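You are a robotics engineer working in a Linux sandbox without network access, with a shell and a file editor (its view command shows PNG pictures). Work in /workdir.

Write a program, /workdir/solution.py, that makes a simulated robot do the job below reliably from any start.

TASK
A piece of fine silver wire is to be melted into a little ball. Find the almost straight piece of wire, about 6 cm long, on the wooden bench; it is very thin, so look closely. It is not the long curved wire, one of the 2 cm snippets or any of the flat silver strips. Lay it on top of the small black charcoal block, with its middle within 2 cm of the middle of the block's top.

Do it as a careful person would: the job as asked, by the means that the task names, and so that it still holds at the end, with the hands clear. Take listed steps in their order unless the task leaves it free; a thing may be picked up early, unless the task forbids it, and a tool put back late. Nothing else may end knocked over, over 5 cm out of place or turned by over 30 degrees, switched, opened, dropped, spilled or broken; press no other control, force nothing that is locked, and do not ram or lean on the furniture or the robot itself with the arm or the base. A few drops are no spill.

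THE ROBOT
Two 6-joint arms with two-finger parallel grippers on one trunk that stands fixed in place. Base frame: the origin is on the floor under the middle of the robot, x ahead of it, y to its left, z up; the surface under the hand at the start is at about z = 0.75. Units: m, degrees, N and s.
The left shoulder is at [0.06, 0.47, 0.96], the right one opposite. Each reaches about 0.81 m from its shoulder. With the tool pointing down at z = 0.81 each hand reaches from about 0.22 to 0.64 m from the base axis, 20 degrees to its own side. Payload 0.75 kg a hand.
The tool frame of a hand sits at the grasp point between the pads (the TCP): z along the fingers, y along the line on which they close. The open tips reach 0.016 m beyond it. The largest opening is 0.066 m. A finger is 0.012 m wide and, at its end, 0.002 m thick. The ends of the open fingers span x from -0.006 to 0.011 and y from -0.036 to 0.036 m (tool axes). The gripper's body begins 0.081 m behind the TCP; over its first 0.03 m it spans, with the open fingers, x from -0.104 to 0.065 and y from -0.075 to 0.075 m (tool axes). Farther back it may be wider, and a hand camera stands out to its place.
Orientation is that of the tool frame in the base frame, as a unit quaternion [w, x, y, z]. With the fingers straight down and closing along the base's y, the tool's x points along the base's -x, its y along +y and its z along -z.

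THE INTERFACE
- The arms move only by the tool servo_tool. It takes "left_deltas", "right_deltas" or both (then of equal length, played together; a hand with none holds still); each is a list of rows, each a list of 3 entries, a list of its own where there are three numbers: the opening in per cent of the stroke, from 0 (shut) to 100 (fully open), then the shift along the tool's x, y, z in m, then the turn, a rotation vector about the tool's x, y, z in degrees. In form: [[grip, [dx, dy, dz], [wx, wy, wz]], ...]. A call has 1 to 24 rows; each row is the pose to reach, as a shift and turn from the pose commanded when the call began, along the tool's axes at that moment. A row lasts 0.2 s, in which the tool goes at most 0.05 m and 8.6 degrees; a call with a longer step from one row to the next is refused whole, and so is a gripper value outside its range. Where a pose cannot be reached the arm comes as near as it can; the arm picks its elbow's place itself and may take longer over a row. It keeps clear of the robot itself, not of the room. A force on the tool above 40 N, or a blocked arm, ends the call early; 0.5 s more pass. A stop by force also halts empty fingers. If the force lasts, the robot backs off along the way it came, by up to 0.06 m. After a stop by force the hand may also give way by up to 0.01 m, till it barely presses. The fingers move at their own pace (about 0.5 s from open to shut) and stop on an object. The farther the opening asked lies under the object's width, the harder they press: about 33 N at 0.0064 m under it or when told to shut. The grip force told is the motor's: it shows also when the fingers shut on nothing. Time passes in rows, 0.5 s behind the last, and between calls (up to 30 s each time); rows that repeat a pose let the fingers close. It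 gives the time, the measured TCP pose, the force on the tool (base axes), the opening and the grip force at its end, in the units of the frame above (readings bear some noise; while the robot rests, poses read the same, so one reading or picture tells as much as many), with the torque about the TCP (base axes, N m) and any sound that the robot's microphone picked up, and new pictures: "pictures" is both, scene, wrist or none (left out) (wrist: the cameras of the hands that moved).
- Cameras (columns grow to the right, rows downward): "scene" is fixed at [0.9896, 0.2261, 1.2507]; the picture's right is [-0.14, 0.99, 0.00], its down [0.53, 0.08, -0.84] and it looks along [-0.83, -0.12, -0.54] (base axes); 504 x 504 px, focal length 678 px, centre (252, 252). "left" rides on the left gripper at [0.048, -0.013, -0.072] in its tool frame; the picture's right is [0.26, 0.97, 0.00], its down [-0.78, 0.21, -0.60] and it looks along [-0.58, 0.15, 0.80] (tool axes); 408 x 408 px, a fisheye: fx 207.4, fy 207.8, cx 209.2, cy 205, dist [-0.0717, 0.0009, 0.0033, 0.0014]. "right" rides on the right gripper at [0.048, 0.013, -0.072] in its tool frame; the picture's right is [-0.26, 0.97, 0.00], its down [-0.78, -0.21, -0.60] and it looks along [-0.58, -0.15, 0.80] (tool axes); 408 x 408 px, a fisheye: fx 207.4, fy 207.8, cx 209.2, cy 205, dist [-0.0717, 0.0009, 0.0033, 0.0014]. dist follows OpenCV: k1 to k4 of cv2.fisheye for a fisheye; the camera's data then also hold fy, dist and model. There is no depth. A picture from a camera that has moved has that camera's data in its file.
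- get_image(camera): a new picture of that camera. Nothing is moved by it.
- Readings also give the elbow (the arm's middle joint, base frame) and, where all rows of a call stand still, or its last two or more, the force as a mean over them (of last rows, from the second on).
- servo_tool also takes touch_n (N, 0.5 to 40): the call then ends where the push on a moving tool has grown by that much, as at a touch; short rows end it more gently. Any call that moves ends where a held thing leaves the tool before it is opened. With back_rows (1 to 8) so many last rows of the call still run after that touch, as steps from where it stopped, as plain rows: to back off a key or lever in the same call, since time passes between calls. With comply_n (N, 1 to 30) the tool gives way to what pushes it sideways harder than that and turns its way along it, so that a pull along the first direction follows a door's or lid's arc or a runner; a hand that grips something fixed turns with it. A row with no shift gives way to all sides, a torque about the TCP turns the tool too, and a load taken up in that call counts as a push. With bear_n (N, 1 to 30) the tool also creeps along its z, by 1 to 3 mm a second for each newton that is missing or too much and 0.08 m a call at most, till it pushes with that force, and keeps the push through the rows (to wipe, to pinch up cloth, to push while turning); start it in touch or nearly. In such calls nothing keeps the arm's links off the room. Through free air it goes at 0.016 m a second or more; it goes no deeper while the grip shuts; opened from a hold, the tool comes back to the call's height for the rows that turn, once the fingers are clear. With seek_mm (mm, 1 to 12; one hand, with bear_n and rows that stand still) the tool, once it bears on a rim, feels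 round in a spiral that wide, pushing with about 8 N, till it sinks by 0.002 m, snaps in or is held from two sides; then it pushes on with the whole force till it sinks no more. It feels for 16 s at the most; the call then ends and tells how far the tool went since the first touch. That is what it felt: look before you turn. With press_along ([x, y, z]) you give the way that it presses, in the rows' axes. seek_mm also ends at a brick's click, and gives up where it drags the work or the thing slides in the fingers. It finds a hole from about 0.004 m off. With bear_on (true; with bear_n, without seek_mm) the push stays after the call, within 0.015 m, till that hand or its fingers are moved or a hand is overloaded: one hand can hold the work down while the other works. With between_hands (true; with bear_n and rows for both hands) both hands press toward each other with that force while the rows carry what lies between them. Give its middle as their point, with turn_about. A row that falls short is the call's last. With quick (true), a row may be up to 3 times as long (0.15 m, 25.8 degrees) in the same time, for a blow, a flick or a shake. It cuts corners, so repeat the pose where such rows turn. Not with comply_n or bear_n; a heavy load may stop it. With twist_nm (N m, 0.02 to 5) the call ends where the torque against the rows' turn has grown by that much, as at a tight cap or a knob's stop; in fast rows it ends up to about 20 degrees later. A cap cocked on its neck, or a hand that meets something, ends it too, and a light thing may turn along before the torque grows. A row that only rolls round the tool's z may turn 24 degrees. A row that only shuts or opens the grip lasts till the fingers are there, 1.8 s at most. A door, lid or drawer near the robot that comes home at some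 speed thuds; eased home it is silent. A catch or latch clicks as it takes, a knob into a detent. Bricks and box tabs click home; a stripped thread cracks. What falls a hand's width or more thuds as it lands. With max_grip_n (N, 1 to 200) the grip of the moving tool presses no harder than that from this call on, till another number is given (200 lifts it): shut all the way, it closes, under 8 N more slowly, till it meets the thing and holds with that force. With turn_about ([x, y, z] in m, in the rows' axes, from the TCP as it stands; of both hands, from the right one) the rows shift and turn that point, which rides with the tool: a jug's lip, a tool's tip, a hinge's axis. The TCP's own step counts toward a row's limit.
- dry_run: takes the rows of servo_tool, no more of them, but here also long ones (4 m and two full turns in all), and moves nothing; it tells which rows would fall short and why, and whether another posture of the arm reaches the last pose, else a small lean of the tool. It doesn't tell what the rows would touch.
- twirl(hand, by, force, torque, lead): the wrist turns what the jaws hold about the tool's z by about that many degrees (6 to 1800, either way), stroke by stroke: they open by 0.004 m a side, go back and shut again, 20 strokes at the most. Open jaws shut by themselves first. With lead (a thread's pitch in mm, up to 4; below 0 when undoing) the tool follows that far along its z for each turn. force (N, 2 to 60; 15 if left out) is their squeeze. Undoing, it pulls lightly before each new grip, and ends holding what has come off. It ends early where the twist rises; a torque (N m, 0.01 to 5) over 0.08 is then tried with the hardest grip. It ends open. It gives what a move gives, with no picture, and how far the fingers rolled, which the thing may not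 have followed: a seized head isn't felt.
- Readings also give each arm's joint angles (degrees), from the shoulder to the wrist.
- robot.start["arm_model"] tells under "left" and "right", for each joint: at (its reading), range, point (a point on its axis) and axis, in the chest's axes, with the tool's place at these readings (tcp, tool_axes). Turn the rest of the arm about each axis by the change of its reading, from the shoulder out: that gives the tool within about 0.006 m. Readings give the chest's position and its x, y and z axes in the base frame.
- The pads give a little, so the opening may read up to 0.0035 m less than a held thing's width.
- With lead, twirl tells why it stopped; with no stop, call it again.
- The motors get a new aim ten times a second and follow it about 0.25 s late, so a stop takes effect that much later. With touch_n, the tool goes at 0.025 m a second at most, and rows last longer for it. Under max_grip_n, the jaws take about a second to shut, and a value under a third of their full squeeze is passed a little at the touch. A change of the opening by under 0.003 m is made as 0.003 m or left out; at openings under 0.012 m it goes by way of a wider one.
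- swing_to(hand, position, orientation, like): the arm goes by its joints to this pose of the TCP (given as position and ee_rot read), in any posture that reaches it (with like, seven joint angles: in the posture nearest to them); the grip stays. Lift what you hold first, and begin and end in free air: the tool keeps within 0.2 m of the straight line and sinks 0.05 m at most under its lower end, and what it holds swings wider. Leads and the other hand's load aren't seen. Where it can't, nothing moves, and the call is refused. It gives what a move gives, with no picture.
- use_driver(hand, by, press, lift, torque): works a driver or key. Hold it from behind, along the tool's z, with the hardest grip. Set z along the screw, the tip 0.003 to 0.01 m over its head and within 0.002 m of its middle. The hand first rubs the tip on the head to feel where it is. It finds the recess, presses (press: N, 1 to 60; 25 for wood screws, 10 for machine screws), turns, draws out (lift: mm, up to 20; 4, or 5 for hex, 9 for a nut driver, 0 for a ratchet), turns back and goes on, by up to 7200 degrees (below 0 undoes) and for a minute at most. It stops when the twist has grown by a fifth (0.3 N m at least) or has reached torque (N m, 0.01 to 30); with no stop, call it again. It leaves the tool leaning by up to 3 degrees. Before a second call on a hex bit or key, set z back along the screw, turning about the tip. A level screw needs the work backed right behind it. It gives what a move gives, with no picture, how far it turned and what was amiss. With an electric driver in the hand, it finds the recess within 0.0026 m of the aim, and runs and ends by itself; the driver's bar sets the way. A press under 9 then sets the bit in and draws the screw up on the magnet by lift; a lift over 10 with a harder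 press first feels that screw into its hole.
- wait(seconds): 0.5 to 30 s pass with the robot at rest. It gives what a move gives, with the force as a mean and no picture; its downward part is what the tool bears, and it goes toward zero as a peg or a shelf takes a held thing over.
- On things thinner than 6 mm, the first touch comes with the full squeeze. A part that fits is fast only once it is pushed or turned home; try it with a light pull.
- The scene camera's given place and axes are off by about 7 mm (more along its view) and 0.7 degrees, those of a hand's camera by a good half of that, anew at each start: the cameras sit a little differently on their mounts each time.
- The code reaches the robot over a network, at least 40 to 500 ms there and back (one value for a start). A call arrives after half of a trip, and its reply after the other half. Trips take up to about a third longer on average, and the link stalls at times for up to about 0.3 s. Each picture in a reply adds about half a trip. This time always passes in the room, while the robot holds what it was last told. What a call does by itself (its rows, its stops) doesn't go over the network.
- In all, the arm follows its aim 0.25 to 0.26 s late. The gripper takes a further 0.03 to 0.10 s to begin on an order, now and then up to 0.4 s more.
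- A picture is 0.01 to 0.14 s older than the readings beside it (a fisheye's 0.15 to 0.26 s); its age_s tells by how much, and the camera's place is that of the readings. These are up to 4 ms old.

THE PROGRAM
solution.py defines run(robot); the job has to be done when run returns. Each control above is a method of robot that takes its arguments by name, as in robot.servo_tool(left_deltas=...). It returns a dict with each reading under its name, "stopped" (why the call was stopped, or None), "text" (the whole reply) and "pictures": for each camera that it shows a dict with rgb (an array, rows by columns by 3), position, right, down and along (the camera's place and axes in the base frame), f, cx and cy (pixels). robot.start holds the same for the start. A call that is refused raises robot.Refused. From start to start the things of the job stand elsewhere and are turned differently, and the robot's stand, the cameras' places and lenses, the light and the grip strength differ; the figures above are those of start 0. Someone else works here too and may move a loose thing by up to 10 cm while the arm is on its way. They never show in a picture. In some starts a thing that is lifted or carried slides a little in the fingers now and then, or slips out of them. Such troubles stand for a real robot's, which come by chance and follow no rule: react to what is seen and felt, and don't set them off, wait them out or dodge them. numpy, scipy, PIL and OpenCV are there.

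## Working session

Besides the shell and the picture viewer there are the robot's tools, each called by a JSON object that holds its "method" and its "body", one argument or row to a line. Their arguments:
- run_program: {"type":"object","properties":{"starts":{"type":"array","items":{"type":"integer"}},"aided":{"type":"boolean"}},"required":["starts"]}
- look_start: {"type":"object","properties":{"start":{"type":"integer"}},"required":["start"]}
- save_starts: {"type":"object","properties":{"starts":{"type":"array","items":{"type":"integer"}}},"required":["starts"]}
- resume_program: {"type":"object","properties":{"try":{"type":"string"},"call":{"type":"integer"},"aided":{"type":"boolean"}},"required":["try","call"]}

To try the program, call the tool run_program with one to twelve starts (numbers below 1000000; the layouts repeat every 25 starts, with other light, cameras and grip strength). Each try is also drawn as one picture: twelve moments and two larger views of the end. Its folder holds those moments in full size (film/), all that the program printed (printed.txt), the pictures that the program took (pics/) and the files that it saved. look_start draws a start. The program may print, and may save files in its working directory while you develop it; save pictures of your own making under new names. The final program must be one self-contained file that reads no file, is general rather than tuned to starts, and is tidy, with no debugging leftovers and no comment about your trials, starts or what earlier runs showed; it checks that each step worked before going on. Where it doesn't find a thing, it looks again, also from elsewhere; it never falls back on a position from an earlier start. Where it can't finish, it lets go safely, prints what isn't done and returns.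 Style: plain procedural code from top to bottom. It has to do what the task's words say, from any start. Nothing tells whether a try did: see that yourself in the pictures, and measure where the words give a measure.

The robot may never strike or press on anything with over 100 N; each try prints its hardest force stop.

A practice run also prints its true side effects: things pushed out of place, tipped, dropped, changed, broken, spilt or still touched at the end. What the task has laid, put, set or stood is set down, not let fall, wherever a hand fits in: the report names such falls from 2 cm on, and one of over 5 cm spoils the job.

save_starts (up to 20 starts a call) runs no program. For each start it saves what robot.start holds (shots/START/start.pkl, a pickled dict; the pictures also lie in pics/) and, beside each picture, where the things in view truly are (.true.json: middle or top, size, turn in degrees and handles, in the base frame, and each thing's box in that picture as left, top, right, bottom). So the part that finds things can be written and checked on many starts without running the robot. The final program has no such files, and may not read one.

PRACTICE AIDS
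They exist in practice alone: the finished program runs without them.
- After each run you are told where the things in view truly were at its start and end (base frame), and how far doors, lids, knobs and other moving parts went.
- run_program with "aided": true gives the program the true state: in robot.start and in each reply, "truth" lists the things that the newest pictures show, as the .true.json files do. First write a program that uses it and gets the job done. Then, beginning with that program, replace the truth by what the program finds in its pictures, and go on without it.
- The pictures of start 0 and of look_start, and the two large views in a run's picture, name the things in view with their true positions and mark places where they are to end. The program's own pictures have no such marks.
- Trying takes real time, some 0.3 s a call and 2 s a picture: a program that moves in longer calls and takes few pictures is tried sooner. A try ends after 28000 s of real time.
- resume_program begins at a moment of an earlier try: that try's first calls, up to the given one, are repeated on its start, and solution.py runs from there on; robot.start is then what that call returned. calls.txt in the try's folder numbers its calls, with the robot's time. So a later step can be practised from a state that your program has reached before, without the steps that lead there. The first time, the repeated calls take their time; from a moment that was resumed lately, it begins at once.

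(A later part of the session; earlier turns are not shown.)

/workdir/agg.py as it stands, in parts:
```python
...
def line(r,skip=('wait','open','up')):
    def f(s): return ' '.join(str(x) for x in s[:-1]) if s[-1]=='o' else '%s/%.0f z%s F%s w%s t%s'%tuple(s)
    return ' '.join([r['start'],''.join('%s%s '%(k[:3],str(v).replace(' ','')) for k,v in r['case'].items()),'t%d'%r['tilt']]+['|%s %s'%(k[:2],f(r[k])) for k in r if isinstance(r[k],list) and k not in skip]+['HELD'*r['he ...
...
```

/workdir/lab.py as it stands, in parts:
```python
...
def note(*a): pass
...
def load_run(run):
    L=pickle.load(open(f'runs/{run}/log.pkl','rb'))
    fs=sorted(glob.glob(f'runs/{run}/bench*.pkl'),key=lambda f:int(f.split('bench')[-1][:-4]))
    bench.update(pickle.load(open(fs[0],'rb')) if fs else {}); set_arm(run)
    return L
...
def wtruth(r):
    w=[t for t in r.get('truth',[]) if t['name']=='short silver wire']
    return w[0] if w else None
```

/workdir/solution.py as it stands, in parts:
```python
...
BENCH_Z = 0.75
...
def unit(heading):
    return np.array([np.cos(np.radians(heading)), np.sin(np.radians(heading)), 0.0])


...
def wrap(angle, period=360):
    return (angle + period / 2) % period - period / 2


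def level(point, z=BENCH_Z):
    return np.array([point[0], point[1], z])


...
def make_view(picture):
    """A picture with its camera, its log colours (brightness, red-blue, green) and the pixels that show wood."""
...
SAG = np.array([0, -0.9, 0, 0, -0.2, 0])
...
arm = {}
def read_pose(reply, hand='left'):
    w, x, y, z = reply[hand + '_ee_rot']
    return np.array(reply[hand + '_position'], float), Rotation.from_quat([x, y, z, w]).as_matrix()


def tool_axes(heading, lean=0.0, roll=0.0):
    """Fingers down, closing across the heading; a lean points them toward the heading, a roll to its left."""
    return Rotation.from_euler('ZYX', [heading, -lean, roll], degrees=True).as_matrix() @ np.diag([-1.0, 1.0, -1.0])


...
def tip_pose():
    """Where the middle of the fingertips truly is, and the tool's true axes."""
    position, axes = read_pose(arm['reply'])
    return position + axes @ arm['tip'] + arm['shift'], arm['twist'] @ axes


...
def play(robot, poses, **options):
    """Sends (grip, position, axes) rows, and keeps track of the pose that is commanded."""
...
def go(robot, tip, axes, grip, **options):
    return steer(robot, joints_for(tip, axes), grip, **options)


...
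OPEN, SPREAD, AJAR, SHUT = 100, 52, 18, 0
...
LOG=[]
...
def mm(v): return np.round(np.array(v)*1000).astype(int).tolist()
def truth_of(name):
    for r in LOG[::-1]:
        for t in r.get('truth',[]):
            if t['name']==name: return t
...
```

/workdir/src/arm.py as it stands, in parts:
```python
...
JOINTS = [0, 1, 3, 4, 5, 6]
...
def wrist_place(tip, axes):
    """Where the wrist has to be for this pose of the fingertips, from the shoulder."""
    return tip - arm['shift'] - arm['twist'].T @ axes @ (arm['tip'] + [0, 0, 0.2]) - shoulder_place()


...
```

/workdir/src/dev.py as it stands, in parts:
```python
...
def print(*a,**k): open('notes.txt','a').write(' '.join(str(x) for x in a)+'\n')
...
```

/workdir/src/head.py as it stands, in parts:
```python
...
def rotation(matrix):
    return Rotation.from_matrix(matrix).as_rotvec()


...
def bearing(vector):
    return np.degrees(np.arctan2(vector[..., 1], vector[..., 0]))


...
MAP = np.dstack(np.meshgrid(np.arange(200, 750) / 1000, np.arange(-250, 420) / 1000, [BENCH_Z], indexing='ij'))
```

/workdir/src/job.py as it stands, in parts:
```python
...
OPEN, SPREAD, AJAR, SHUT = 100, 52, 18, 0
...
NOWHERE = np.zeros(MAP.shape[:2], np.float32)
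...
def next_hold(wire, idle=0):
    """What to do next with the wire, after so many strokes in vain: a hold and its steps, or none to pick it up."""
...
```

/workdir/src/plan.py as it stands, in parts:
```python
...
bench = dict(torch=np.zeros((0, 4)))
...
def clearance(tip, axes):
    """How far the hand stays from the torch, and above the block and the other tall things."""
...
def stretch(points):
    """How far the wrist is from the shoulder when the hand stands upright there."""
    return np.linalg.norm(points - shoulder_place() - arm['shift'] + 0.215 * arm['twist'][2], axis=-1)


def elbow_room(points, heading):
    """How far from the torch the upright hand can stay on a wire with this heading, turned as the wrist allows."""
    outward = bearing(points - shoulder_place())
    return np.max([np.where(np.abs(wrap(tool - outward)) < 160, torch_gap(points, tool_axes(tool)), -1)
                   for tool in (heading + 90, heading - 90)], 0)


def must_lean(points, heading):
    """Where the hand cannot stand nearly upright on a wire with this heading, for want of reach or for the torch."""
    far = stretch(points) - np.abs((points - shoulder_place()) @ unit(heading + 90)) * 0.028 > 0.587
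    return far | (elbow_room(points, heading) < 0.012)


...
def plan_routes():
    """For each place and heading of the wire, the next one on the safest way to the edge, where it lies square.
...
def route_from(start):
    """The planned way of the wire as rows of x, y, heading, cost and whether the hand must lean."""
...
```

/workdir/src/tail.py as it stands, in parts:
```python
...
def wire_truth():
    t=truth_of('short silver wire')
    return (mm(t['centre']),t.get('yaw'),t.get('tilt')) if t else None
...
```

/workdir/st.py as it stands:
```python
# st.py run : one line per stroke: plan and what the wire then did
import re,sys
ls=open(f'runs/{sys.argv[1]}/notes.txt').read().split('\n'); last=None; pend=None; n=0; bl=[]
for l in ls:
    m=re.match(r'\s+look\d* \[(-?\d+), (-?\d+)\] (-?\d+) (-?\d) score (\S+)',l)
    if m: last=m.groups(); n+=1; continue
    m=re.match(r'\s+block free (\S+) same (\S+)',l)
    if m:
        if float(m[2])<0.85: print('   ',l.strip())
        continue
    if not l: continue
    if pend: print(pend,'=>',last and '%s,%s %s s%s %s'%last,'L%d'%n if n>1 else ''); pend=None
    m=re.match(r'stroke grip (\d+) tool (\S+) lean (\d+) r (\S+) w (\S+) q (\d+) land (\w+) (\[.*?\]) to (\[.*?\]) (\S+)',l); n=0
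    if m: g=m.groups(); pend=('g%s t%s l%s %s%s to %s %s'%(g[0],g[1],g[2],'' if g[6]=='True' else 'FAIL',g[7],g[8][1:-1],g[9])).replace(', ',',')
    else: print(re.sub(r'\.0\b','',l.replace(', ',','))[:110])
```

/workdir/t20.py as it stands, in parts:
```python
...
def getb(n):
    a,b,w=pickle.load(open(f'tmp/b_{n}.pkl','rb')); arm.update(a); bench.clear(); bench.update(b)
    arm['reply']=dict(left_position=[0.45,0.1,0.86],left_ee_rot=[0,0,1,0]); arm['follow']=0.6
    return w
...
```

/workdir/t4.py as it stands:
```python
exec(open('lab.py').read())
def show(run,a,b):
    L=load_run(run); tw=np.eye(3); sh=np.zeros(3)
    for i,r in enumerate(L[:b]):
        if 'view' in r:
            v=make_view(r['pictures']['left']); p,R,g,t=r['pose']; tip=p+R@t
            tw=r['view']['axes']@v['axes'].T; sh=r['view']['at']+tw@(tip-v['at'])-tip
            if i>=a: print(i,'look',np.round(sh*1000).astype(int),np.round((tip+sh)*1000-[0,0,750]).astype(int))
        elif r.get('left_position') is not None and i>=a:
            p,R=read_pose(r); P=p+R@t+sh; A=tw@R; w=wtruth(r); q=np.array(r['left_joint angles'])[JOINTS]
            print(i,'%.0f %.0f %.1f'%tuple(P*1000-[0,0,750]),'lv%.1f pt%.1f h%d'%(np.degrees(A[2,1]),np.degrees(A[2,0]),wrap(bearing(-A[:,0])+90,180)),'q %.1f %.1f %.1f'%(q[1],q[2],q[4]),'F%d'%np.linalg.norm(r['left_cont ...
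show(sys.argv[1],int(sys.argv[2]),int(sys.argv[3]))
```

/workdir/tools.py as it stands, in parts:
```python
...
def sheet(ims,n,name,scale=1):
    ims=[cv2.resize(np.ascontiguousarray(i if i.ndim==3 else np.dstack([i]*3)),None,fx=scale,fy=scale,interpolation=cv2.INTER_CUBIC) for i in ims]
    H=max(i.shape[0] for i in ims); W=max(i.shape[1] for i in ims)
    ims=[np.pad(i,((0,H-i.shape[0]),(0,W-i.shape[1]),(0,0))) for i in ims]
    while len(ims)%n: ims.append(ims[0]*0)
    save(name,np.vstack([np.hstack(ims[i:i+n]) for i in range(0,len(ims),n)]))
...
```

```bash
cd /workdir && cat src/exp_res.py; cat build.sh; grep -n "max_grip" runs/062_start42/calls.txt | cut -c1-200 | head; python3 t4.py 062_start42 112 126; grep -B6 -A3 "^pinch" runs/062_start42/notes.txt | cut -c1-200
```

```text
def real_run(robot):
    Z=[0,0,0]
    def do(g,n=1,**k):
        r=robot.servo_tool(left_deltas=[[g,Z,Z]]*n,**k)
        return '%.1f/%.0f'%(r['left_finger_gap']*1000,r['left_finger_force'])
    for f in (2,3,4,6,7.5,10,14):
        out=[]
        for k in range(8):
            do(18,max_grip_n=200); out.append(do(0,max_grip_n=f))
        note('limit',f,*out)
    for k in range(5):
        do(18,max_grip_n=200); note('rise',*[do(0,max_grip_n=f) for f in (4,4,5,6,7,8,10,12,14,16,20,25,200,20,12,6,3)])
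    for k in range(3):
        do(18,max_grip_n=200); note('steps',*[do(g,max_grip_n=6) for g in (9,4,0,0)])
    for g in (0.9,1.0,1.1,1.3,1.6,2):
        out=[]
        for k in range(4):
            do(18,max_grip_n=200); out.append(do(g))
        note('ask',g,*out)
cd /workdir
if [ "$1" = final ]; then cat src/head.py src/cam.py src/find.py src/arm.py src/plan.py src/job.py | grep -v '# dev$' > solution.py
else cat src/head.py src/cam.py src/find.py src/arm.py src/plan.py src/job.py src/tail.py > solution.py; fi
python3 -c "import solution"
113 287 35 30.9 lv-0.0 pt-0.9 h0 q 38.0 84.8 55.7 F8 ('290 45', -25, 0)
114 298 28 31.8 lv-0.0 pt0.0 h-4 q 40.5 79.8 59.0 F17 ('290 45', -25, 0)
115 look [ 4 -4 -7] [299  29  32]
116 304 36 6.2 lv0.5 pt-1.0 h-2 q 41.9 82.8 53.6 F5 ('290 45', -25, 0)
117 301 37 8.0 lv0.3 pt-0.7 h-2 q 41.6 83.0 54.2 F18 ('290 45', -25, 0)
118 301 39 5.7 lv-0.0 pt-0.1 h-2 q 41.9 82.8 54.6 F15 ('290 45', -25, 0)
119 304 35 9.0 lv0.6 pt-1.0 h-2 q 41.7 82.5 54.0 F13 ('290 45', -25, 0)
120 303 36 7.7 lv0.5 pt-0.9 h-2 q 41.7 82.8 54.0 F17 ('290 45', -25, 0)
121 301 39 2.3 lv0.1 pt-0.3 h-2 q 42.3 83.0 54.0 F17 ('290 45', -25, 4)
122 301 39 2.3 lv0.1 pt-0.3 h-2 q 42.3 82.9 54.0 F9 ('290 44', -25, 4)
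123 287 42 2.3 lv-0.2 pt0.6 h-1 q 41.2 85.2 53.7 F19 ('276 48', -25, 3)
124 270 43 2.3 lv-0.2 pt0.8 h-2 q 40.1 87.3 52.8 F18 ('260 48', -25, 4)
125 270 43 2.4 lv-0.6 pt1.3 h-1 q 40.2 87.1 53.4 F13 ('259 49', -25, 1)
stroke grip 52 tool -108 lean 0 r 0.503 w 0.507 q 45 land True [0, -1, 2] to [289, 36] 0 strain 0.0 sag [-1, 0]
  block free 0.68 same 1.00
  look [289, 39] -2 1 score 0.85 miss [1, 3] 2 truth ([290, 45, 750], -25.0, 0)
stroke grip 0 tool -92 lean 0 r 0.486 w 0.491 q 42 land True [1, 0, 2] to [258, 40] -2 strain 0.0 sag [-1, 0]
  block free 0.73 same 1.00
  look [257, 45] -3 1 score 0.59 miss [-1, 2] -1 truth ([259, 50, 750], -25.0, 0)
pinch 0.0 25.9 ([190, 255, 405], 11.0, 88)
gripped [1, 0, -7] overhang 20
  in hand 0.07 change [-42, 4, 6] -2 at [274, 41, 790] ([-232, 489, 0], 110.0, 0)
  in hand 0.07 change [-40, 7, 6] 36 at [279, 32, 790] ([-232, 489, 0], 110.0, 0)
```

```bash
cd /workdir && python3 t4.py 062_start42 125 142; sed -n 128,140p runs/062_start42/calls.txt | cut -c1-160; python3 - <<'E'
exec(open('lab.py').read())
L=load_run('062_start42')
for i in range(130,140):
    r=L[i]; print(i, r.get('left_finger_gap'), r.get('left_finger_force'), wtruth(r))
print(L[134]['text'])
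E
```

```text
125 270 43 2.4 lv-0.6 pt1.3 h-1 q 40.2 87.1 53.4 F13 ('259 49', -25, 1)
126 272 42 12.1 lv0.1 pt0.5 h-2 q 38.9 87.4 53.6 F18 ('259 50', -25, 0)
128 270 43 32.5 lv-0.2 pt0.8 h-2 q 36.6 87.1 56.5 F8 ('259 50', -25, 0)
129 264 44 32.9 lv-2.7 pt-0.8 h-31 q 36.4 87.4 57.4 F17 ('259 50', -25, 0)
130 258 45 33.1 lv-3.0 pt-4.4 h-61 q 36.2 88.0 58.2 F17 ('259 50', -25, 0)
131 251 45 32.5 lv0.2 pt-8.2 h87 q 35.7 89.3 58.4 F16 ('259 50', -25, 0)
132 look [-1 -5 -8] [246  44  32]
133 234 48 7.0 lv0.1 pt-7.8 h86 q 37.2 92.3 53.8 F6 ('259 50', -25, 0)
134 234 47 -8.9 lv0.0 pt-7.8 h86 q 39.4 91.9 52.1 F10 ('259 50', -25, 0)
135 233 48 -8.8 lv0.1 pt-8.2 h86 q 39.2 92.2 52.1 F18 ('259 50', -25, 0)
136 234 48 -7.1 lv0.2 pt-8.0 h86 q 39.0 92.3 52.2 F14 ('190 255', 11, 88)
137 234 50 8.1 lv-0.1 pt-8.0 h86 q 37.1 92.3 54.4 F14 ('-232 489', 110, 0)
138 294 46 32.2 lv-0.1 pt-8.0 h86 q 39.6 81.8 63.1 F17 ('-232 489', 110, 0)
139 look [-1 -5 -7] [294  46  33]
140 293 45 33.1 lv0.3 pt-8.0 h-75 q 38.3 84.1 59.7 F16 None
141 look [-1 -6 -8] [293  44  33]
128 230.0 s servo_tool
129 231.8 s servo_tool
130 233.5 s servo_tool
131 235.5 s servo_tool
132 235.7 s get_image
133 238.7 s servo_tool
134 240.8 s servo_tool
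135 242.0 s servo_tool
136 243.2 s servo_tool
137 244.9 s servo_tool
138 247.3 s servo_tool
139 247.6 s get_image
140 250.2 s servo_tool
130 0.0659 0.0 {'name': 'short silver wire', 'centre': [0.259, 0.05, 0.75], 'size': [0.054, 0.024, 0.001], 'yaw': -25.0, 'tilt': 0, 'foot_top_z': [0.75, 0.751]}
131 0.0659 0.1 {'name': 'short silver wire', 'centre': [0.259, 0.05, 0.75], 'size': [0.054, 0.024, 0.001], 'yaw': -25.0, 'tilt': 0, 'foot_top_z': [0.75, 0.751]}
132 None None {'name': 'short silver wire', 'centre': [0.259, 0.05, 0.75], 'size': [0.054, 0.024, 0.001], 'yaw': -25.0, 'tilt': 0, 'foot_top_z': [0.75, 0.751]}
133 0.0122 0.0 {'name': 'short silver wire', 'centre': [0.259, 0.05, 0.75], 'size': [0.054, 0.024, 0.001], 'yaw': -25.0, 'tilt': 0, 'foot_top_z': [0.75, 0.751]}
134 0.0122 0.0 {'name': 'short silver wire', 'centre': [0.259, 0.05, 0.75], 'size': [0.054, 0.024, 0.001], 'yaw': -25.0, 'tilt': 0, 'foot_top_z': [0.75, 0.751]}
135 0.0122 0.1 {'name': 'short silver wire', 'centre': [0.259, 0.05, 0.75], 'size': [0.054, 0.024, 0.001], 'yaw': -25.0, 'tilt': 0, 'foot_top_z': [0.75, 0.751]}
136 0.0 25.9 {'name': 'short silver wire', 'centre': [0.19, 0.255, 0.405], 'size': [0.054, 0.024, 0.001], 'yaw': 11.0, 'tilt': 88, 'foot_top_z': [0.375, 0.434]}
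137 0.0 25.7 {'name': 'short silver wire', 'centre': [-0.232, 0.489, 0.0], 'size': [0.054, 0.024, 0.001], 'yaw': 110.0, 'tilt': 0, 'foot_top_z': [0.0, 0.001]}
138 0.0 25.4 {'name': 'short silver wire', 'centre': [-0.232, 0.489, 0.0], 'size': [0.054, 0.024, 0.001], 'yaw': 110.0, 'tilt': 0, 'foot_top_z': [0.0, 0.001]}
139 None None None
clock: 240.8
left_position: [0.2315, 0.0502, 0.7596]
left_ee_rot: [0.015, 0.996, -0.002, -0.085]
left_contact_force: [-3.6, 8.9, 5.2]
left_torque: [0.34, 0.15, -0.07]
left_finger_gap: 0.0122
left_finger_force: 0.0
left_joint angles: [63.6, 39.4, 0.0, 91.9, 12.1, 52.1, -124.4]
left_elbow: [0.1648, 0.258, 1.154]
right_position: [0.2987, -0.3793, 1.0516]
right_ee_rot: [-0.003, 0.0, 1.0, 0.001]
right_contact_force: [-0.2, 0.2, -0.6]
right_torque: [0.01, 0.01, -0.03]
right_finger_gap: 0.0659
right_finger_force: 0.1
right_joint angles: [20.6, -19.4, 0.0, 111.6, 0.2, 88.1, 20.5]
right_elbow: [0.0192, -0.4849, 1.2628]
left joints allow a turn about the tool's z of: [50.0, -300.0]
chest position: [-0.0001, -0.0, 0.96]
chest axes: [[1.0, 0.0, 0.0], [0.0, 1.0, 0.0], [0.0, 0.0, 1.0]]
```

```bash
cd /workdir && cat > mkres.py <<'E'
# mkres.py run call expfile : solution.py that resumes with the arm's state restored
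import sys,subprocess
exec(open('lab.py').read())
run,call,exp=sys.argv[1],int(sys.argv[2]),sys.argv[3]
L=load_run(run)
for i,r in enumerate(L[:call+1]):
    if 'view' in r:
        v=make_view(r['pictures']['left']); p,R,g,t=r['pose']; tip=p+R@t
        tw=r['view']['axes']@v['axes'].T; sh=r['view']['at']+tw@(tip-v['at'])-tip
subprocess.run('sh build.sh',shell=True)
s='''
def restore(robot):
    r=robot.start
    arm.update(model=%r,chest=np.array(%r),reply=r,command=read_pose(r),grip=AJAR,holding=False,sag=SAG.copy(),follow=0.6,tip=np.array(%r),shift=np.array(%r),twist=np.array(%r))
'''%(L[0]['arm_model']['left'],list(L[0]['chest position']),t.tolist(),sh.tolist(),tw.tolist())
open('solution.py','a').write(s+open(exp).read())
E
cat > src/exp_pinch.py <<'E'

PLAN=[(14,200,18,25),(14,6,18,25),(11,200,18,20),(11,6,18,20),(8,6,18,20),(8,200,18,20),(6,6,18,20),(4,6,18,20)]
def real_run(robot):
    restore(robot); arm['shift']+=[0.002,0.005,-0.001]
    rng=np.random.default_rng(SEED)
    def wire():
        t=truth_of('short silver wire'); h=wrap(t['yaw']+23.5 if t['tilt']<90 else t['yaw']-23.5,180)
        return np.array(t['centre']),h,t['tilt']
    for d,f,pre,n in PLAN:
        out=[]
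        for k in range(n):
            if len(LOG)>650: del LOG[:600]
            c,h,_=wire()
            tip=level(c-(0.024+rng.uniform(-0.002,0.002))*unit(h)+rng.uniform(-0.003,0.002)*unit(h+90),BENCH_Z-d/1000)
            axes=tool_axes(180+rng.uniform(-6,6),8)
            go(robot,tip,axes,AJAR,step=0.006,max_grip_n=200)
            if abs(tip_pose()[0][2]-tip[2])>0.0015: go(robot,tip,axes,AJAR,step=0.006)
            c0,h0,_=wire()
            if pre!=18: play(robot,[(pre,)+arm['command']])
            play(robot,[(SHUT,)+arm['command']]*2,max_grip_n=f)
            c1,h1,t1=wire(); t,a=tip_pose()
            out.append('%d/%.0f/%d'%(round((BENCH_Z-t[2])*1000),arm['reply']['left_finger_force'],round(np.linalg.norm(c1-c0)*1000)))
            if abs(c1[2]-0.75)>0.02 or c1[0]>0.29:
                note('PLAN',d,f,pre,*out); note('LOST',mm(c0),h0,mm(c1),'tip',mm(t)); return
            if arm['reply']['left_finger_force']>1.2 and (abs(c1[0]-0.261)>0.002 or abs(c1[1]-0.05)>0.01):
                go(robot,t+[0.261-c1[0],0.5*(0.05-c1[1]),0],a,SHUT,step=0.004)
            play(robot,[(AJAR,)+arm['command']]*2,max_grip_n=200)
            c2,h2,_=wire()
            if abs(c2[2]-0.75)>0.02 or c2[0]>0.29 or abs(h2)>35:
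                note('PLAN',d,f,pre,*out); note('LOST ON OPENING',mm(c1),h1,mm(c2),h2); return
        note('PLAN',d,f,pre,*out)
SEED=1
E
python3 mkres.py 062_start42 135 src/exp_pinch.py
```

```text
(no output)
```

{"method": "resume_program", "body": {
  "try": "062_start42",
  "call": 135,
  "aided": true
}}

```text
start 42: the program crashed; ended at 242 s after 0 calls; force stops 0; side effects: none; picture: runs/063_start42/film.png
truly, at the start (base frame, m): charcoal block middle [0.614, 0.194, 0.76], turned 53.0 degrees; brass tweezers middle [0.44, 0.271, 0.755], turned 46.0 degrees; soldering pick middle [0.434, 0.227, 0.754], turned 43.0 degrees; brass tweezers arm middle [0.439, 0.277, 0.755], turned to -0.0 degrees (shut 0.0, open 4.0); short silver offcut middle [0.394, 0.278, 0.75], turned -90.0 degrees; long silver offcut middle [0.38, 0.281, 0.75], turned -90.0 degrees; fourth silver bezel strip bend middle [0.358, 0.191, 0.752], turned to 0.0 degrees (shut 0.0, open 80.0); third silver bezel strip bend middle [0.352, 0.204, 0.751], turned to 0.0 degrees (shut 0.0, open 80.0); second silver bezel strip bend middle [0.345, 0.22, 0.75], turned to 0.0 degrees (shut 0.0, open 80.0); first silver bezel strip bend middle [0.336, 0.236, 0.75], turned to 0.0 degrees (shut 0.0, open 80.0); silver star plate middle [0.464, 0.193, 0.75], turned -90.0 degrees; silver bezel strip middle [0.328, 0.254, 0.751], turned -90.0 degrees; silver star plate middle [0.487, 0.226, 0.75], turned -90.0 degrees; torch igniter button middle [0.585, -0.025, 0.897], slid to -0.0 (shut 0.0, open 0.005); torch gas knob middle [0.585, -0.05, 0.875], turned to 0.0 degrees (shut 0.0, open 120.0); silver star plate middle [0.47, 0.165, 0.75], turned -90.0 degrees
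truly, at the end (base frame, m): charcoal block middle [0.614, 0.194, 0.76], turned 53.0 degrees; fourth silver bezel strip bend middle [0.358, 0.191, 0.752], turned to 0.0 degrees (shut 0.0, open 80.0); third silver bezel strip bend middle [0.352, 0.204, 0.751], turned to 0.0 degrees (shut 0.0, open 80.0); second silver bezel strip bend middle [0.345, 0.22, 0.75], turned to 0.0 degrees (shut 0.0, open 80.0); first silver bezel strip bend middle [0.336, 0.236, 0.75], turned to 0.0 degrees (shut 0.0, open 80.0); silver bezel strip middle [0.328, 0.254, 0.751], turned -90.0 degrees; thin silver offcut middle [0.447, 0.136, 0.75], turned -90.0 degrees; soldering pick middle [0.434, 0.227, 0.754], turned 43.0 degrees; silver star plate middle [0.47, 0.165, 0.75], turned -90.0 degrees; long silver offcut middle [0.38, 0.281, 0.75], turned -90.0 degrees; silver star plate middle [0.464, 0.193, 0.75], turned -90.0 degrees; short silver offcut middle [0.394, 0.278, 0.75], turned -90.0 degrees; brass tweezers middle [0.44, 0.271, 0.755], turned 46.0 degrees; brass tweezers arm middle [0.439, 0.277, 0.755], turned to -0.0 degrees (shut 0.0, open 4.0); silver star plate middle [0.487, 0.226, 0.75], turned -90.0 degrees; steel bench block middle [0.35, -0.25, 0.76], turned -86.0 degrees
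truly, parts that move: brass tweezers arm turns from 0 (shut) to 4 (open) degrees: -0 at the start, -0 to -0 on the way, -0 at the end; fourth silver bezel strip bend turns from 0 (shut) to 80 (open) degrees: 0 at the start, 0 to 0 on the way, 0 at the end; third silver bezel strip bend turns from 0 (shut) to 80 (open) degrees: 0 at the start, 0 to 0 on the way, 0 at the end; second silver bezel strip bend turns from 0 (shut) to 80 (open) degrees: 0 at the start, 0 to 0 on the way, 0 at the end; first silver bezel strip bend turns from 0 (shut) to 80 (open) degrees: 0 at the start, 0 to 0 on the way, 0 at the end; torch igniter button slides from 0 (shut) to 5 (open) mm: -0 at the start, -0 to -0 on the way, -0 at the end; torch gas knob turns from 0 (shut) to 120 (open) degrees: 0 at the start, 0 to 0 on the way, 0 at the end; third hand arm turns from -25 (shut) to 50 (open) degrees: 0 at the start, 0 to 0 on the way, 0 at the end
Traceback (most recent call last):
  File "solution.py", line 1436, in run
    try: real_run(Spy(robot))
         ~~~~~~~~^^^^^^^^^^^^
  File "solution.py", line 1455, in real_run
    c,h,_=wire()
          ~~~~^^
  File "solution.py", line 1449, in wire
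    t=truth_of('short silver wire'); h=wrap(t['yaw']+23.5 if t['tilt']<90 else t['yaw']-23.5,180)
                                                             ~^^^^^^^^
TypeError: 'NoneType' object is not subscriptable
```

```bash
cd /workdir && python3 - <<'E'
s=open('src/exp_pinch.py').read()
s=s.replace("    rng=np","    t,a=tip_pose(); go(robot,level(t,0.782),a,AJAR,step=0.008); go(robot,level(t+[0.01,0,0],0.782),a,OPEN); robot.get_image(camera='left'); go(robot,level(t,0.765),a,AJAR,step=0.008); note(wire_truth())\n    rng=np")
open('src/exp_pinch.py','w').write(s)
E
python3 mkres.py 062_start42 135 src/exp_pinch.py
```

```text
(no output)
```

{"method": "resume_program", "body": {
  "try": "062_start42",
  "call": 135,
  "aided": true
}}

```text
start 42: the program ran to its end; ended at 310 s after 53 calls; force stops 0; side effects: wire short was dropped, not set down; picture: runs/064_start42/film.png
truly, at the start (base frame, m): charcoal block middle [0.614, 0.194, 0.76], turned 53.0 degrees; brass tweezers middle [0.44, 0.271, 0.755], turned 46.0 degrees; soldering pick middle [0.434, 0.227, 0.754], turned 43.0 degrees; brass tweezers arm middle [0.439, 0.277, 0.755], turned to -0.0 degrees (shut 0.0, open 4.0); short silver offcut middle [0.394, 0.278, 0.75], turned -90.0 degrees; long silver offcut middle [0.38, 0.281, 0.75], turned -90.0 degrees; fourth silver bezel strip bend middle [0.358, 0.191, 0.752], turned to 0.0 degrees (shut 0.0, open 80.0); third silver bezel strip bend middle [0.352, 0.204, 0.751], turned to 0.0 degrees (shut 0.0, open 80.0); second silver bezel strip bend middle [0.345, 0.22, 0.75], turned to 0.0 degrees (shut 0.0, open 80.0); first silver bezel strip bend middle [0.336, 0.236, 0.75], turned to 0.0 degrees (shut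 0.0, open 80.0); silver star plate middle [0.464, 0.193, 0.75], turned -90.0 degrees; silver bezel strip middle [0.328, 0.254, 0.751], turned -90.0 degrees; silver star plate middle [0.487, 0.226, 0.75], turned -90.0 degrees; torch igniter button middle [0.585, -0.025, 0.897], slid to -0.0 (shut 0.0, open 0.005); torch gas knob middle [0.585, -0.05, 0.875], turned to 0.0 degrees (shut 0.0, open 120.0); silver star plate middle [0.47, 0.165, 0.75], turned -90.0 degrees
truly, at the end (base frame, m): short silver wire middle [0.172, 0.041, 0.046], turned -127.0 degrees; charcoal block middle [0.614, 0.194, 0.76], turned 53.0 degrees; fourth silver bezel strip bend middle [0.358, 0.191, 0.752], turned to 0.0 degrees (shut 0.0, open 80.0); third silver bezel strip bend middle [0.352, 0.204, 0.751], turned to 0.0 degrees (shut 0.0, open 80.0); second silver bezel strip bend middle [0.345, 0.22, 0.75], turned to 0.0 degrees (shut 0.0, open 80.0); first silver bezel strip bend middle [0.336, 0.236, 0.75], turned to 0.0 degrees (shut 0.0, open 80.0); silver bezel strip middle [0.328, 0.254, 0.751], turned -90.0 degrees; thin silver offcut middle [0.447, 0.136, 0.75], turned -90.0 degrees; soldering pick middle [0.434, 0.227, 0.754], turned 43.0 degrees; silver star plate middle [0.47, 0.165, 0.75], turned -90.0 degrees; silver star plate middle [0.464, 0.193, 0.75], turned -90.0 degrees; long silver offcut middle [0.38, 0.281, 0.75], turned -90.0 degrees; short silver offcut middle [0.394, 0.278, 0.75], turned -90.0 degrees; brass tweezers middle [0.44, 0.271, 0.755], turned 46.0 degrees; brass tweezers arm middle [0.439, 0.277, 0.755], turned to -0.0 degrees (shut 0.0, open 4.0); silver star plate middle [0.487, 0.226, 0.75], turned -90.0 degrees
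truly, parts that move: brass tweezers arm turns from 0 (shut) to 4 (open) degrees: -0 at the start, -0 to -0 on the way, -0 at the end; fourth silver bezel strip bend turns from 0 (shut) to 80 (open) degrees: 0 at the start, 0 to 0 on the way, 0 at the end; third silver bezel strip bend turns from 0 (shut) to 80 (open) degrees: 0 at the start, 0 to 0 on the way, 0 at the end; second silver bezel strip bend turns from 0 (shut) to 80 (open) degrees: 0 at the start, 0 to 0 on the way, 0 at the end; first silver bezel strip bend turns from 0 (shut) to 80 (open) degrees: 0 at the start, 0 to 0 on the way, 0 at the end; torch igniter button slides from 0 (shut) to 5 (open) mm: -0 at the start, -0 to -0 on the way, -0 at the end; torch gas knob turns from 0 (shut) to 120 (open) degrees: 0 at the start, 0 to 0 on the way, 0 at the end
```

```bash
cd /workdir; cat runs/064_start42/notes.txt
```

```text
([259, 50, 750], -25.0, 0)
PLAN 14 200 18 13/24/4 13/26/1 14/26/10 15/25/12 13/26/4 13/26/7 11/25/6 14/26/2 15/26/1 14/26/8 13/26/9 15/26/7 15/26/6 13/26/19
LOST ON OPENING [260, 38, 768] -5.5 [173, 40, 47] 22.5
```

```bash
cd /workdir && python3 st.py 062_start22 | head -60; cat t20.py
```

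```text
tips [ 6.8 -1.4 14.1] 0.9
survey 8 block [459,132,750] -40 0.68 torch 15 [[586,31]] [586,84] edge 251
guesses 0.74[511,212] 0.49[301,36] 0.45[380,328] 0.38[271,87]
g52 t24 l1 [2,0,1] to 520,195 -82 => 519,197 -83 s1 0.79 
g52 t7 l1 [2,2,1] to 520,153 -98 => 522,152 -99 s1 0.80 
    block free 0.02 same 0.68
g52 t170 l2 [0,0,1] to 519,119 -105 => 522,121 -102 s1 0.65 
g0 t167 l16 [0,2,2] to 513,90 -102 => 515,91 -102 s1 0.61 
g0 t169 l24 [0,2,2] to 506,60 -102 => 508,61 -99 s1 0.78 
g0 t173 l32 [-1,0,2] to 502,48 -99 => 505,51 -103 s1 0.87 L3
    block free 0.25 same 0.05
g0 t-168 l16 [0,-1,1] to 500,44 -103 => 504,50 -104 s1 0.86 
    block free 0.25 same 0.17
g0 t-169 l16 [-2,0,2] to 500,44 -104 => 504,48 -108 s1 0.79 
    block free 0.24 same -0.08
g0 t-173 l24 [0,2,1] to 499,43 -108 => 506,44 -107 s1 0.77 
    block free 0.28 same -0.23
g0 t-172 l24 [-1,-1,0] to 505,52 -107 => 504,48 -125 s-1 0.41 L3
    block free 0.17 same 0.41
    block free 0.52 same -0.21
g0 t171 l33 [-1,3,2] to 482,22 -125 => 483,22 -122 s-1 0.79 L3
g0 t173 l16 [0,3,1] to 462,-6 -122 => 483,22 -122 s-1 0.79 
STOPPED 221 stopped in row 5 (left hand): the force on the tool passed its limit a
    block free 0.32 same 0.21
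    block free 0.29 same 0.45
g0 t-178 l16 [2,0,0] to 494,46 -113 => 492,44 -123 s-1 0.76 L4
    block free 0.56 same -0.34
g0 t172 l24 [-1,2,2] to 471,19 -123 => 474,19 -125 s-1 0.82 
g0 t170 l16 [-2,1,1] to 459,2 -125 => 462,1 -118 s1 0.84 
g0 t177 l16 [1,0,2] to 464,12 -118 => 461,5 -117 s1 0.69 
g0 t177 l16 [1,2,1] to 462,13 -117 => 463,13 -125 s-1 0.65 
g0 t170 l8 [0,1,2] to 473,32 -125 => 466,16 -118 s1 0.84 
g0 t178 l16 [-2,2,1] to 452,-3 -118 => 455,4 -122 s-1 0.55 L3
    block free 0.30 same 0.37
g0 t173 l16 [0,3,1] to 463,23 -122 => 456,4 -115 s1 0.78 
    block free 0.29 same 0.68
g0 t180 l16 [-1,0,1] to 465,32 -115 => 465,24 -110 s1 0.88 
g0 t-175 l8 [1,0,1] to 471,49 -110 => 462,30 -124 s-1 0.91 
g0 t172 l7 [-1,-1,1] to 455,24 -124 => 463,28 -114 s1 0.89 
g0 t-180 l8 [0,-1,2] to 471,50 -114 => 463,28 -126 s-1 0.92 
    block free 0.29 same 0.62
g0 t169 l7 [-2,-1,1] to 465,37 -126 => 464,30 -116 s1 0.84 L2
    block free 0.21 same 0.73
g0 t179 l8 [0,4,1] to 468,46 -116 => 465,36 -121 s1 0.83 
g0 t174 l8 [1,1,1] to 455,24 -121 => 463,32 -120 s1 0.86 
g0 t174 l7 [0,-2,1] to 455,24 -120 => 464,29 -119 s1 0.90 
g0 t176 l7 [0,-1,1] to 458,23 -119 => 464,28 -119 s1 0.87 
g0 t176 l8 [0,4,1] to 454,17 -119 => 456,17 -117 s1 0.83 
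    block free 0.27 same 0.74
g0 t178 l16 [0,0,0] to 456,23 -117 => 456,19 -121 s1 0.91 
    block free 0.28 same 0.72
g0 t173 l16 [2,-2,1] to 450,14 -121 => 457,16 -120 s1 0.84 
g0 t175 l16 [0,0,1] to 449,9 -120 => 458,11 -119 s1 0.86 
g0 t176 l16 [-1,1,1] to 452,7 -119 => 458,10 -119 s1 0.88 
    block free 0.28 same 0.82
g0 t177 l17 [1,3,1] to 460,20 -119 => 460,9 -122 s1 0.85 
g0 t173 l17 [1,4,1] to 455,5 -122 => 462,6 -123 s1 0.79 
    block free 0.26 same 0.58
g0 t172 l16 [0,3,1] to 462,12 -123 => 462,8 -127 s1 0.80 L2
g52 t-38 l18 [0,0,2] to 442,23 -127 => 450,16 -126 s1 0.86 L2
exec(open('lab.py').read())
rng=np.random.default_rng(0)
def getb(n):
    a,b,w=pickle.load(open(f'tmp/b_{n}.pkl','rb')); arm.update(a); bench.clear(); bench.update(b)
    arm['reply']=dict(left_position=[0.45,0.1,0.86],left_ee_rot=[0,0,1,0]); arm['follow']=0.6
    return w
def sim(n,follow,show=False):
    w0=getb(n); bench['touched']=NOWHERE
    t0=time.time(); plan_routes(); res=['%.0fs'%(time.time()-t0)]; pic=None
    for trial in range(4):
        wire=w0; k=sh=0; worst=0; tr=[]; room=1
        f=1 if trial==0 else follow; arm['follow']=f
        for k in range(70):
            h=next_hold(wire)
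            if not h['steps']: break
            s=h['steps'][-1]; st=np.r_[wire['at'][:2],wire['heading']]; tr+=[st]+list(h['steps'])
            c=min(float(clearance(*p)) for p in [(h['tip'],h['axes'])]+[carried(wire,x,h['tip'],h['axes']) for x in h['steps']]); room=min(room,c); worst=max(worst,h['strain'])
            d=np.diff(np.array([st]+list(h['steps']))[:,:2],axis=0)@unit(wire['heading'])[:2]; sh+=d.max()>0.005 and d.min()<-0.005
            if show and trial==0: print(np.round(st*[1000,1000,1]).astype(int),h['grip'],'torch %d tool %d lean %d room %d strain %.1f'%(1000*min(float(torch_gap(*p)) for p in [(h['tip'],h['axes'])]+[carried(wire,x,h['tip'],h['axes']) for x in h['steps']]),bearing(-h['axes'][:,0]),np.degrees(np.arccos(min(1,-h["axes"][2,2]))),c*1000,h['strain']),np.round(s*[1000,1000,1]).astype(int).tolist())
            mv=s-st; a=unit(st[2]+mv[2]/2); lat=unit(st[2]+mv[2]/2+90); r=f+(rng.normal()*0.2 if trial else 0)
            wire=dict(wire,at=level(st)+a*(mv@a)*(0.9 if trial else 1)+lat*(mv@lat)*r+level(rng.normal(size=2)*0.0025*(trial>0),0),heading=st[2]+mv[2]*r)
        res.append('%d(%d) room %d strain %.0f'%(k,sh,room*1000,worst))
        if trial==0:
            im=(np.dstack([bench['things'],bench['things'],np.maximum(bench['thick'],0)])*255).astype('u1').copy()
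            px=lambda p:(int(round((p[1]+.25)*1000)),int(round((p[0]-.2)*1000)))
            for x,y,hh in tr:
                p=level([x,y]); cv2.line(im,px(p-.029*unit(hh)),px(p+.029*unit(hh)),(0,200,0),1)
            for b in bench['torch'][5:]: cv2.circle(im,px(b),int(b[3]*1000),(255,0,0),1)
            pic=im[30:430,150:530][::-1,::-1]
    print(n,res,flush=True); return pic
if __name__=='__main__':
    from multiprocessing import Pool
    runs=sys.argv[1:]
    with Pool(2) as p: pics=p.starmap(sim,[(r,0.5,len(runs)==1) for r in runs])
    sheet(pics,min(4,len(pics)),'o.png')
```

```bash
cd /workdir && python3 st.py 062_start47 | head -60; grep -B1 STOPPED runs/062_start109/notes.txt | cut -c1-170
```

```text
tips [ 4.9 -0.5 12.7] 0.4
survey 8 block [459,131,750] -40 0.64 torch 21 [[585,28]] [580,80] edge 251
guesses 0.86[512,209] 0.44[472,314] 0.43[575,-9] 0.42[372,-14]
g52 t23 l0 [-1,1,1] to 517,194 -88 => 517,198 -86 s1 0.84 
g52 t4 l0 [0,1,1] to 517,156 -105 => 514,160 -106 s1 0.64 
g52 t164 l1 [0,2,1] to 516,134 -105 => 521,139 -104 s1 0.54 L2
    block free 0.01 same -0.88
g52 t167 l3 [-1,-3,1] to 507,107 -105 => 518,126 -98 s-1 0.65 L2
g0 t-162 l16 [2,3,1] to 517,135 -98 => 523,126 -85 s1 0.58 L3
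    block free 0.14 same -0.51
g0 t-175 l16 [1,3,1] to 523,158 -85 => 526,157 -84 s1 0.61 
    block free 0.02 same 0.79
g0 t-174 l8 [0,-1,1] to 525,181 -84 => 524,179 -82 s1 0.73 
g52 t-171 l2 [2,3,1] to 519,140 -105 => 523,141 -105 s1 0.69 
g52 t164 l2 [1,3,1] to 509,112 -105 => 511,111 -103 s1 0.67 
    block free 0.08 same 0.57
g0 t168 l16 [-1,2,1] to 501,81 -103 => 504,80 -104 s1 0.50 L2
    block free 0.22 same 0.39
    block free 0.22 same 0.38
    block free 0.31 same 0.43
    block free 0.22 same 0.18
    block free 0.23 same 0.32
    block free 0.21 same 0.36
g0 t-169 l8 [1,0,1] to 493,52 -104 => 493,51 -106 s1 0.47 L18
    block free 0.23 same -0.58
    block free 0.23 same -0.13
    block free 0.22 same 0.34
    block free 0.59 same -0.38
    block free 0.26 same -0.02
    block free 0.22 same -0.24
g0 t176 l41 [-2,3,2] to 488,44 -106 => 493,51 -107 s1 0.47 L21
    block free 0.23 same -0.64
    block free 0.43 same -0.30
g0 t175 l40 [-1,2,2] to 488,44 -107 => 492,52 -108 s1 0.58 L3
    block free 0.32 same -0.02
    block free 0.60 same -0.37
g0 t176 l40 FAIL[-1,-4,6] to 487,44 -108 => 493,53 -108 s1 0.58 L3
g52 t165 l17 FAIL[16,-5,8] to 471,60 -108 => 494,52 -107 s1 0.62 L4
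g0 t-170 l34 FAIL[8,1,13] to 489,39 -107 => 494,52 -107 s1 0.64 L4
g52 t166 l16 FAIL[15,-7,8] to 471,59 -107 => 493,51 -108 s1 0.56 L3
g0 t-172 l34 FAIL[7,4,13] to 489,38 -108 => 493,51 -108 s1 0.57 L4
g52 t165 l14 FAIL[14,-6,8] to 470,59 -108 => 493,51 -108 s1 0.60 L2
g52 t164 l14 FAIL[13,-6,7] to 470,58 -108 => 493,51 -108 s1 0.60 
survey 8 block [459,131,750] -40 0.65 torch 18 [[585,29]] [583,82] edge 251
guesses 0.73[493,53] 0.44[480,-86] 0.43[511,-54] 0.42[473,315]
    block free 0.36 same 0.42
    block free 0.24 same -0.23
    block free 0.25 same 0.23
    block free 0.24 same 0.18
    block free 0.25 same -0.12
    block free 0.24 same -0.24
    block free 0.41 same -0.23
    block free 0.25 same -0.19
    block free 0.23 same 0.27
    block free 0.24 same -0.16
    block free 0.25 same -0.09
    block free 0.24 same 0.18
    block free 0.25 same 0.27
    block free 0.35 same -0.29
    block free 0.24 same 0.24
stroke grip 0 tool 18 lean 32 r 0.611 w 0.520 q 51 land True [0, -1, -2] to [508, 68] -72 strain 1.1 sag [-1, 0]
STOPPED 77 stopped in row 3 (left hand): the force on the tool passed its limit a
--
stroke grip 0 tool -168 lean 33 r 0.609 w 0.521 q 51 land True [1, 3, 0] to [511, 69] -78 strain 1.1 sag [-1, -1]
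STOPPED 102 stopped in row 3 (left hand): the force on the tool passed its limit a
--
stroke grip 0 tool -165 lean 32 r 0.606 w 0.518 q 50 land True [-1, -1, -1] to [512, 68] -75 strain 1.1 sag [-1, 0]
STOPPED 123 stopped in row 3 (left hand): the force on the tool passed its limit a
--
stroke grip 0 tool -171 lean 32 r 0.609 w 0.528 q 52 land True [1, 1, 0] to [516, 78] -82 strain 1.3 sag [-1, 0]
STOPPED 141 stopped in row 3 (left hand): the force on the tool passed its limit a
```

```bash
cd /workdir && python3 t20.py 22; cat > t41.py <<'E'
from t20 import *
n=sys.argv[1]; w=getb(n); bench['touched']=NOWHERE; plan_routes()
pics=[]
box=np.s_[150:420,190:500]
base=(np.dstack([bench['things'],bench['things'],bench['thick']])*255).astype('u1')
for h in (-75,-90,75,60,45,30,15,0):
    im=base.copy(); r=elbow_room(MAP[::2,::2],h); r=cv2.resize(r.astype('f4'),MAP.shape[1::-1])
    ml=cv2.resize(must_lean(MAP[::2,::2],h).astype('u1'),MAP.shape[1::-1])>0
    im[ml]=np.maximum(im[ml],(70,0,70)); im[r<0]=np.maximum(im[r<0],(140,0,0))
    px=lambda p:(int(round((p[1]+.25)*1000)),int(round((p[0]-.2)*1000)))
    for b in bench['torch']: cv2.circle(im,px(b),int(b[3]*1000),(255,128,0),1)
    for x,y,hh,c,_ in route_from(np.r_[w['at'][:2],w['heading']])[::4]:
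        p=level([x,y]); cv2.line(im,px(p-.029*unit(hh)),px(p+.029*unit(hh)),(0,200,0),1)
    im=im[box][::-1,::-1].copy(); cv2.putText(im,str(h),(5,20),0,0.7,(255,255,255)); pics.append(im)
sheet(pics,4,'o.png')
E
python3 t41.py 22
```

```text
[512 210 -66] 52 torch 37 tool 24 lean 0 room 21 strain 0.1 [517, 196, -92]
[517 196 -92] 52 torch 20 tool -1 lean 0 room 20 strain 0.0 [517, 150, -98]
[517 150 -98] 52 torch 7 tool 172 lean 1 room 7 strain 5.0 [513, 119, -105]
[ 513  119 -105] 0 torch 16 tool -170 lean 15 room 16 strain 2.9 [503, 91, -105]
[ 503   91 -105] 0 torch 11 tool -170 lean 1 room 11 strain 4.9 [490, 55, -105]
[ 490   55 -105] 0 torch 17 tool -170 lean 8 room 12 strain 4.0 [486, 49, -105]
[ 486   49 -105] 52 torch 17 tool 165 lean 3 room 17 strain 4.6 [479, 59, -105]
[ 479   59 -105] 52 torch 23 tool 165 lean 1 room 21 strain 2.7 [473, 55, -96]
[473  55 -96] 52 torch 28 tool 174 lean 0 room 21 strain 2.3 [471, 55, -69]
[471  55 -69] 52 torch 36 tool -159 lean 0 room 22 strain 1.5 [458, 68, -58]
[458  68 -58] 52 torch 31 tool -148 lean 0 room 31 strain 0.4 [454, 72, -30]
[454  72 -30] 52 torch 35 tool 59 lean 0 room 35 strain 0.2 [450, 72, -2]
[450  72  -2] 52 torch 41 tool 88 lean 0 room 41 strain 0.2 [406, 72, 0]
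[406  72   0] 52 torch 50 tool -89 lean 0 room 21 strain 0.2 [361, 72, 0]
[361  72   0] 52 torch 50 tool -89 lean 0 room 21 strain 0.2 [316, 72, 0]
[316  72   0] 52 torch 50 tool -89 lean 0 room 21 strain 0.2 [280, 72, 0]
[280  72   0] 0 torch 50 tool -89 lean 0 room 21 strain 0.2 [261, 72, 0]
22 ['6s', '17(7) room 7 strain 5', '60(22) room 6 strain 6', '36(23) room 6 strain 6', '32(20) room 5 strain 7']
```

View /workdir/o.png

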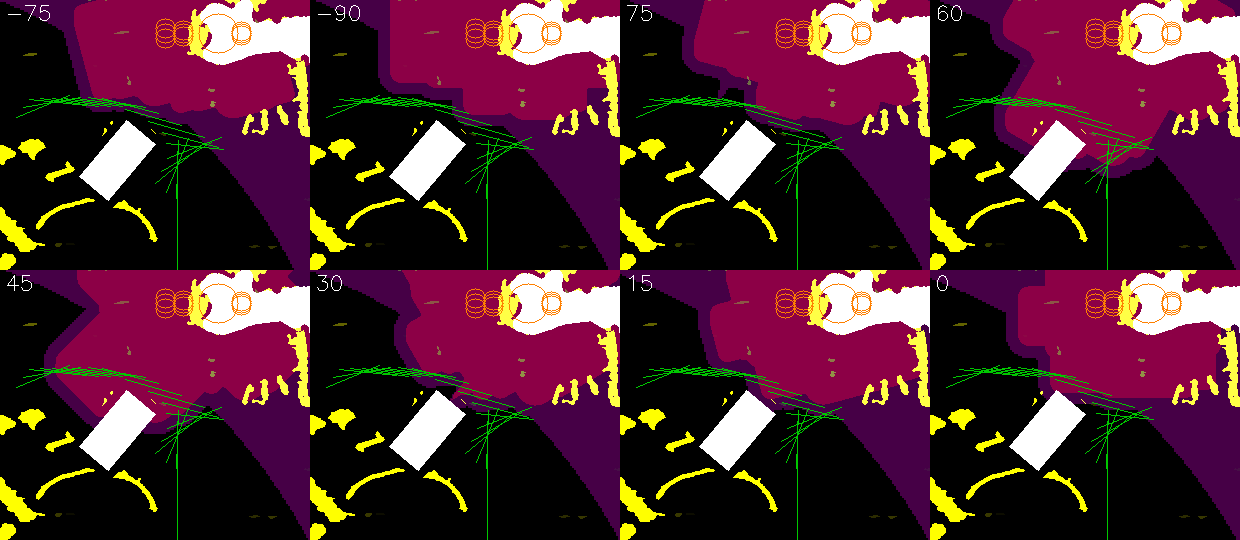

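```bash
cd /workdir && grep -nE "^stroke" runs/062_start47/notes.txt | sed -n 9,14p | cut -c1-190; grep -nE "^  look" runs/062_start47/notes.txt | sed -n 18,30p | cut -c1-150; cat > t42.py <<'E'
exec(open('lab.py').read())
run=sys.argv[1]; L=load_run(run); i=int(sys.argv[2])
for r in L[:i]:
    if 'view' in r:
        v=make_view(r['pictures']['left']); p,R,g,t=r['pose']; tip=p+R@t
        arm['twist']=r['view']['axes']@v['axes'].T; arm['shift']=r['view']['at']+arm['twist']@(tip-v['at'])-tip; arm['tip']=t
    if r.get('left_position') is not None: arm['reply']=r
arm['follow']=0.6; bench['touched']=NOWHERE
print('twist',np.degrees(rotation(arm['twist'])).round(1),'shift',arm['shift'].round(3), 'range',np.array(arm['model']['range'])[JOINTS].tolist())
plan_routes()
def info(x,y,h,side=1):
    w=dict(at=level([x,y]),heading=h,side=side); H=next_hold(w)
    print((x,y,h),'stretch %.3f elbow %.3f'%(stretch(w['at']),elbow_room(w['at'],h)),must_lean(w['at'],h),H['grip'],'tool %d lean %d strain %.1f clear %.3f w %.3f'%(bearing(-H['axes'][:,0]),np.degrees(np.arccos(min(1,-H["axes"][2,2]))),H['strain'],clearance(H['tip'],H['axes']),np.linalg.norm(wrist_place(H['tip'],H['axes']))),[np.round(s*[1000,1000,1]).astype(int).tolist() for s in H['steps']])
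if __name__=='__main__':
    for a in sys.argv[3:]: info(*eval(a))
E
python3 t42.py 062_start47 250 .504,.08,-104 .493,.051,-106 .493,.051,-108 .497,.051,-106 .489,.051,-106
```

```text
37:stroke grip 52 tool 164 lean 2 r 0.577 w 0.565 q 57 land True [1, 3, 1] to [509, 112] -105 strain 6.8 sag [-1, 0]
40:stroke grip 0 tool 168 lean 16 r 0.578 w 0.552 q 55 land True [-1, 2, 1] to [501, 81] -103 strain 3.0 sag [0, -1]
44:stroke grip 0 tool -169 lean 8 r 0.589 w 0.561 q 57 land True [1, 0, 1] to [493, 52] -104 strain 3.9 sag [-1, 0]
72:stroke grip 0 tool 176 lean 41 r 0.603 w 0.552 q 59 land True [-2, 3, 2] to [488, 44] -106 strain 4.1 sag [-2, -1]
103:stroke grip 0 tool 175 lean 40 r 0.603 w 0.554 q 60 land True [-1, 2, 2] to [488, 44] -107 strain 4.2 sag [-3, 2]
109:stroke grip 0 tool 176 lean 40 r 0.598 w 0.553 q 59 land False [-1, -4, 6] to [487, 44] -108 strain 4.4 sag [0, 3]
46:  look [494, 53] -107 1 score 0.35 miss [-1, 0] -3 truth ([496, 51, 750], -129.0, 0)
47:  look2 [494, 53] -107 1 score 0.35 miss [-1, 0] -3 truth ([496, 51, 750], -129.0, 0)
48:  look22 [493, 52] -107 1 score 0.46 miss [0, -1] -3 truth ([496, 51, 750], -129.0, 0)
50:  look [492, 48] -105 1 score 0.58 miss [4, 0] 2 truth ([496, 51, 750], -129.0, 0)
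52:  look [493, 51] -107 1 score 0.44 miss [-3, 1] -2 truth ([496, 51, 750], -129.0, 0)
53:  look2 [493, 51] -107 1 score 0.44 miss [-3, 1] -2 truth ([496, 51, 750], -129.0, 0)
55:  look [492, 50] -107 1 score 0.32 miss [0, 0] 0 truth ([496, 51, 750], -129.0, 0)
56:  look2 [494, 55] -107 1 score 0.47 miss [-4, -1] 0 truth ([496, 51, 750], -129.0, 0)
58:  look [492, 49] -106 1 score 0.40 miss [6, 0] 1 truth ([496, 51, 750], -129.0, 0)
59:  look2 [492, 49] -106 1 score 0.40 miss [6, 0] 1 truth ([496, 51, 750], -129.0, 0)
61:  look [493, 50] -106 1 score 0.36 miss [-1, 0] 0 truth ([496, 51, 750], -129.0, 0)
62:  look2 [493, 51] -107 1 score 0.43 miss [-2, 0] -1 truth ([496, 51, 750], -129.0, 0)
64:  look [494, 53] -107 1 score 0.37 miss [-2, 0] 0 truth ([496, 51, 750], -129.0, 0)
twist [-0.5 -2.9  0.5] shift [ 0.002 -0.003 -0.002] range [[-175.0, 175.0], [-104.0, 70.0], [2.0, 178.0], [-175.0, 175.0], [-105.0, 126.0], [-175.0, 175.0]]
(0.504, 0.08, -104) stretch 0.597 elbow -0.012 True 0 tool -169 lean 8 strain 4.1 clear 0.009 w 0.565 [[499, 69, -104], [494, 52, -104]]
(0.493, 0.051, -106) stretch 0.608 elbow 0.001 True 0 tool 164 lean 40 strain 4.0 clear 0.022 w 0.551 [[488, 44, -106]]
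(0.493, 0.051, -108) stretch 0.608 elbow 0.001 True 0 tool 162 lean 31 strain 4.8 clear 0.015 w 0.561 [[488, 44, -108]]
(0.497, 0.051, -106) stretch 0.611 elbow -0.003 True 0 tool 164 lean 40 strain 4.5 clear 0.018 w 0.554 [[492, 43, -106]]
(0.489, 0.051, -106) stretch 0.605 elbow 0.005 True 0 tool -171 lean 8 strain 4.1 clear 0.009 w 0.573 [[484, 45, -106]]
```

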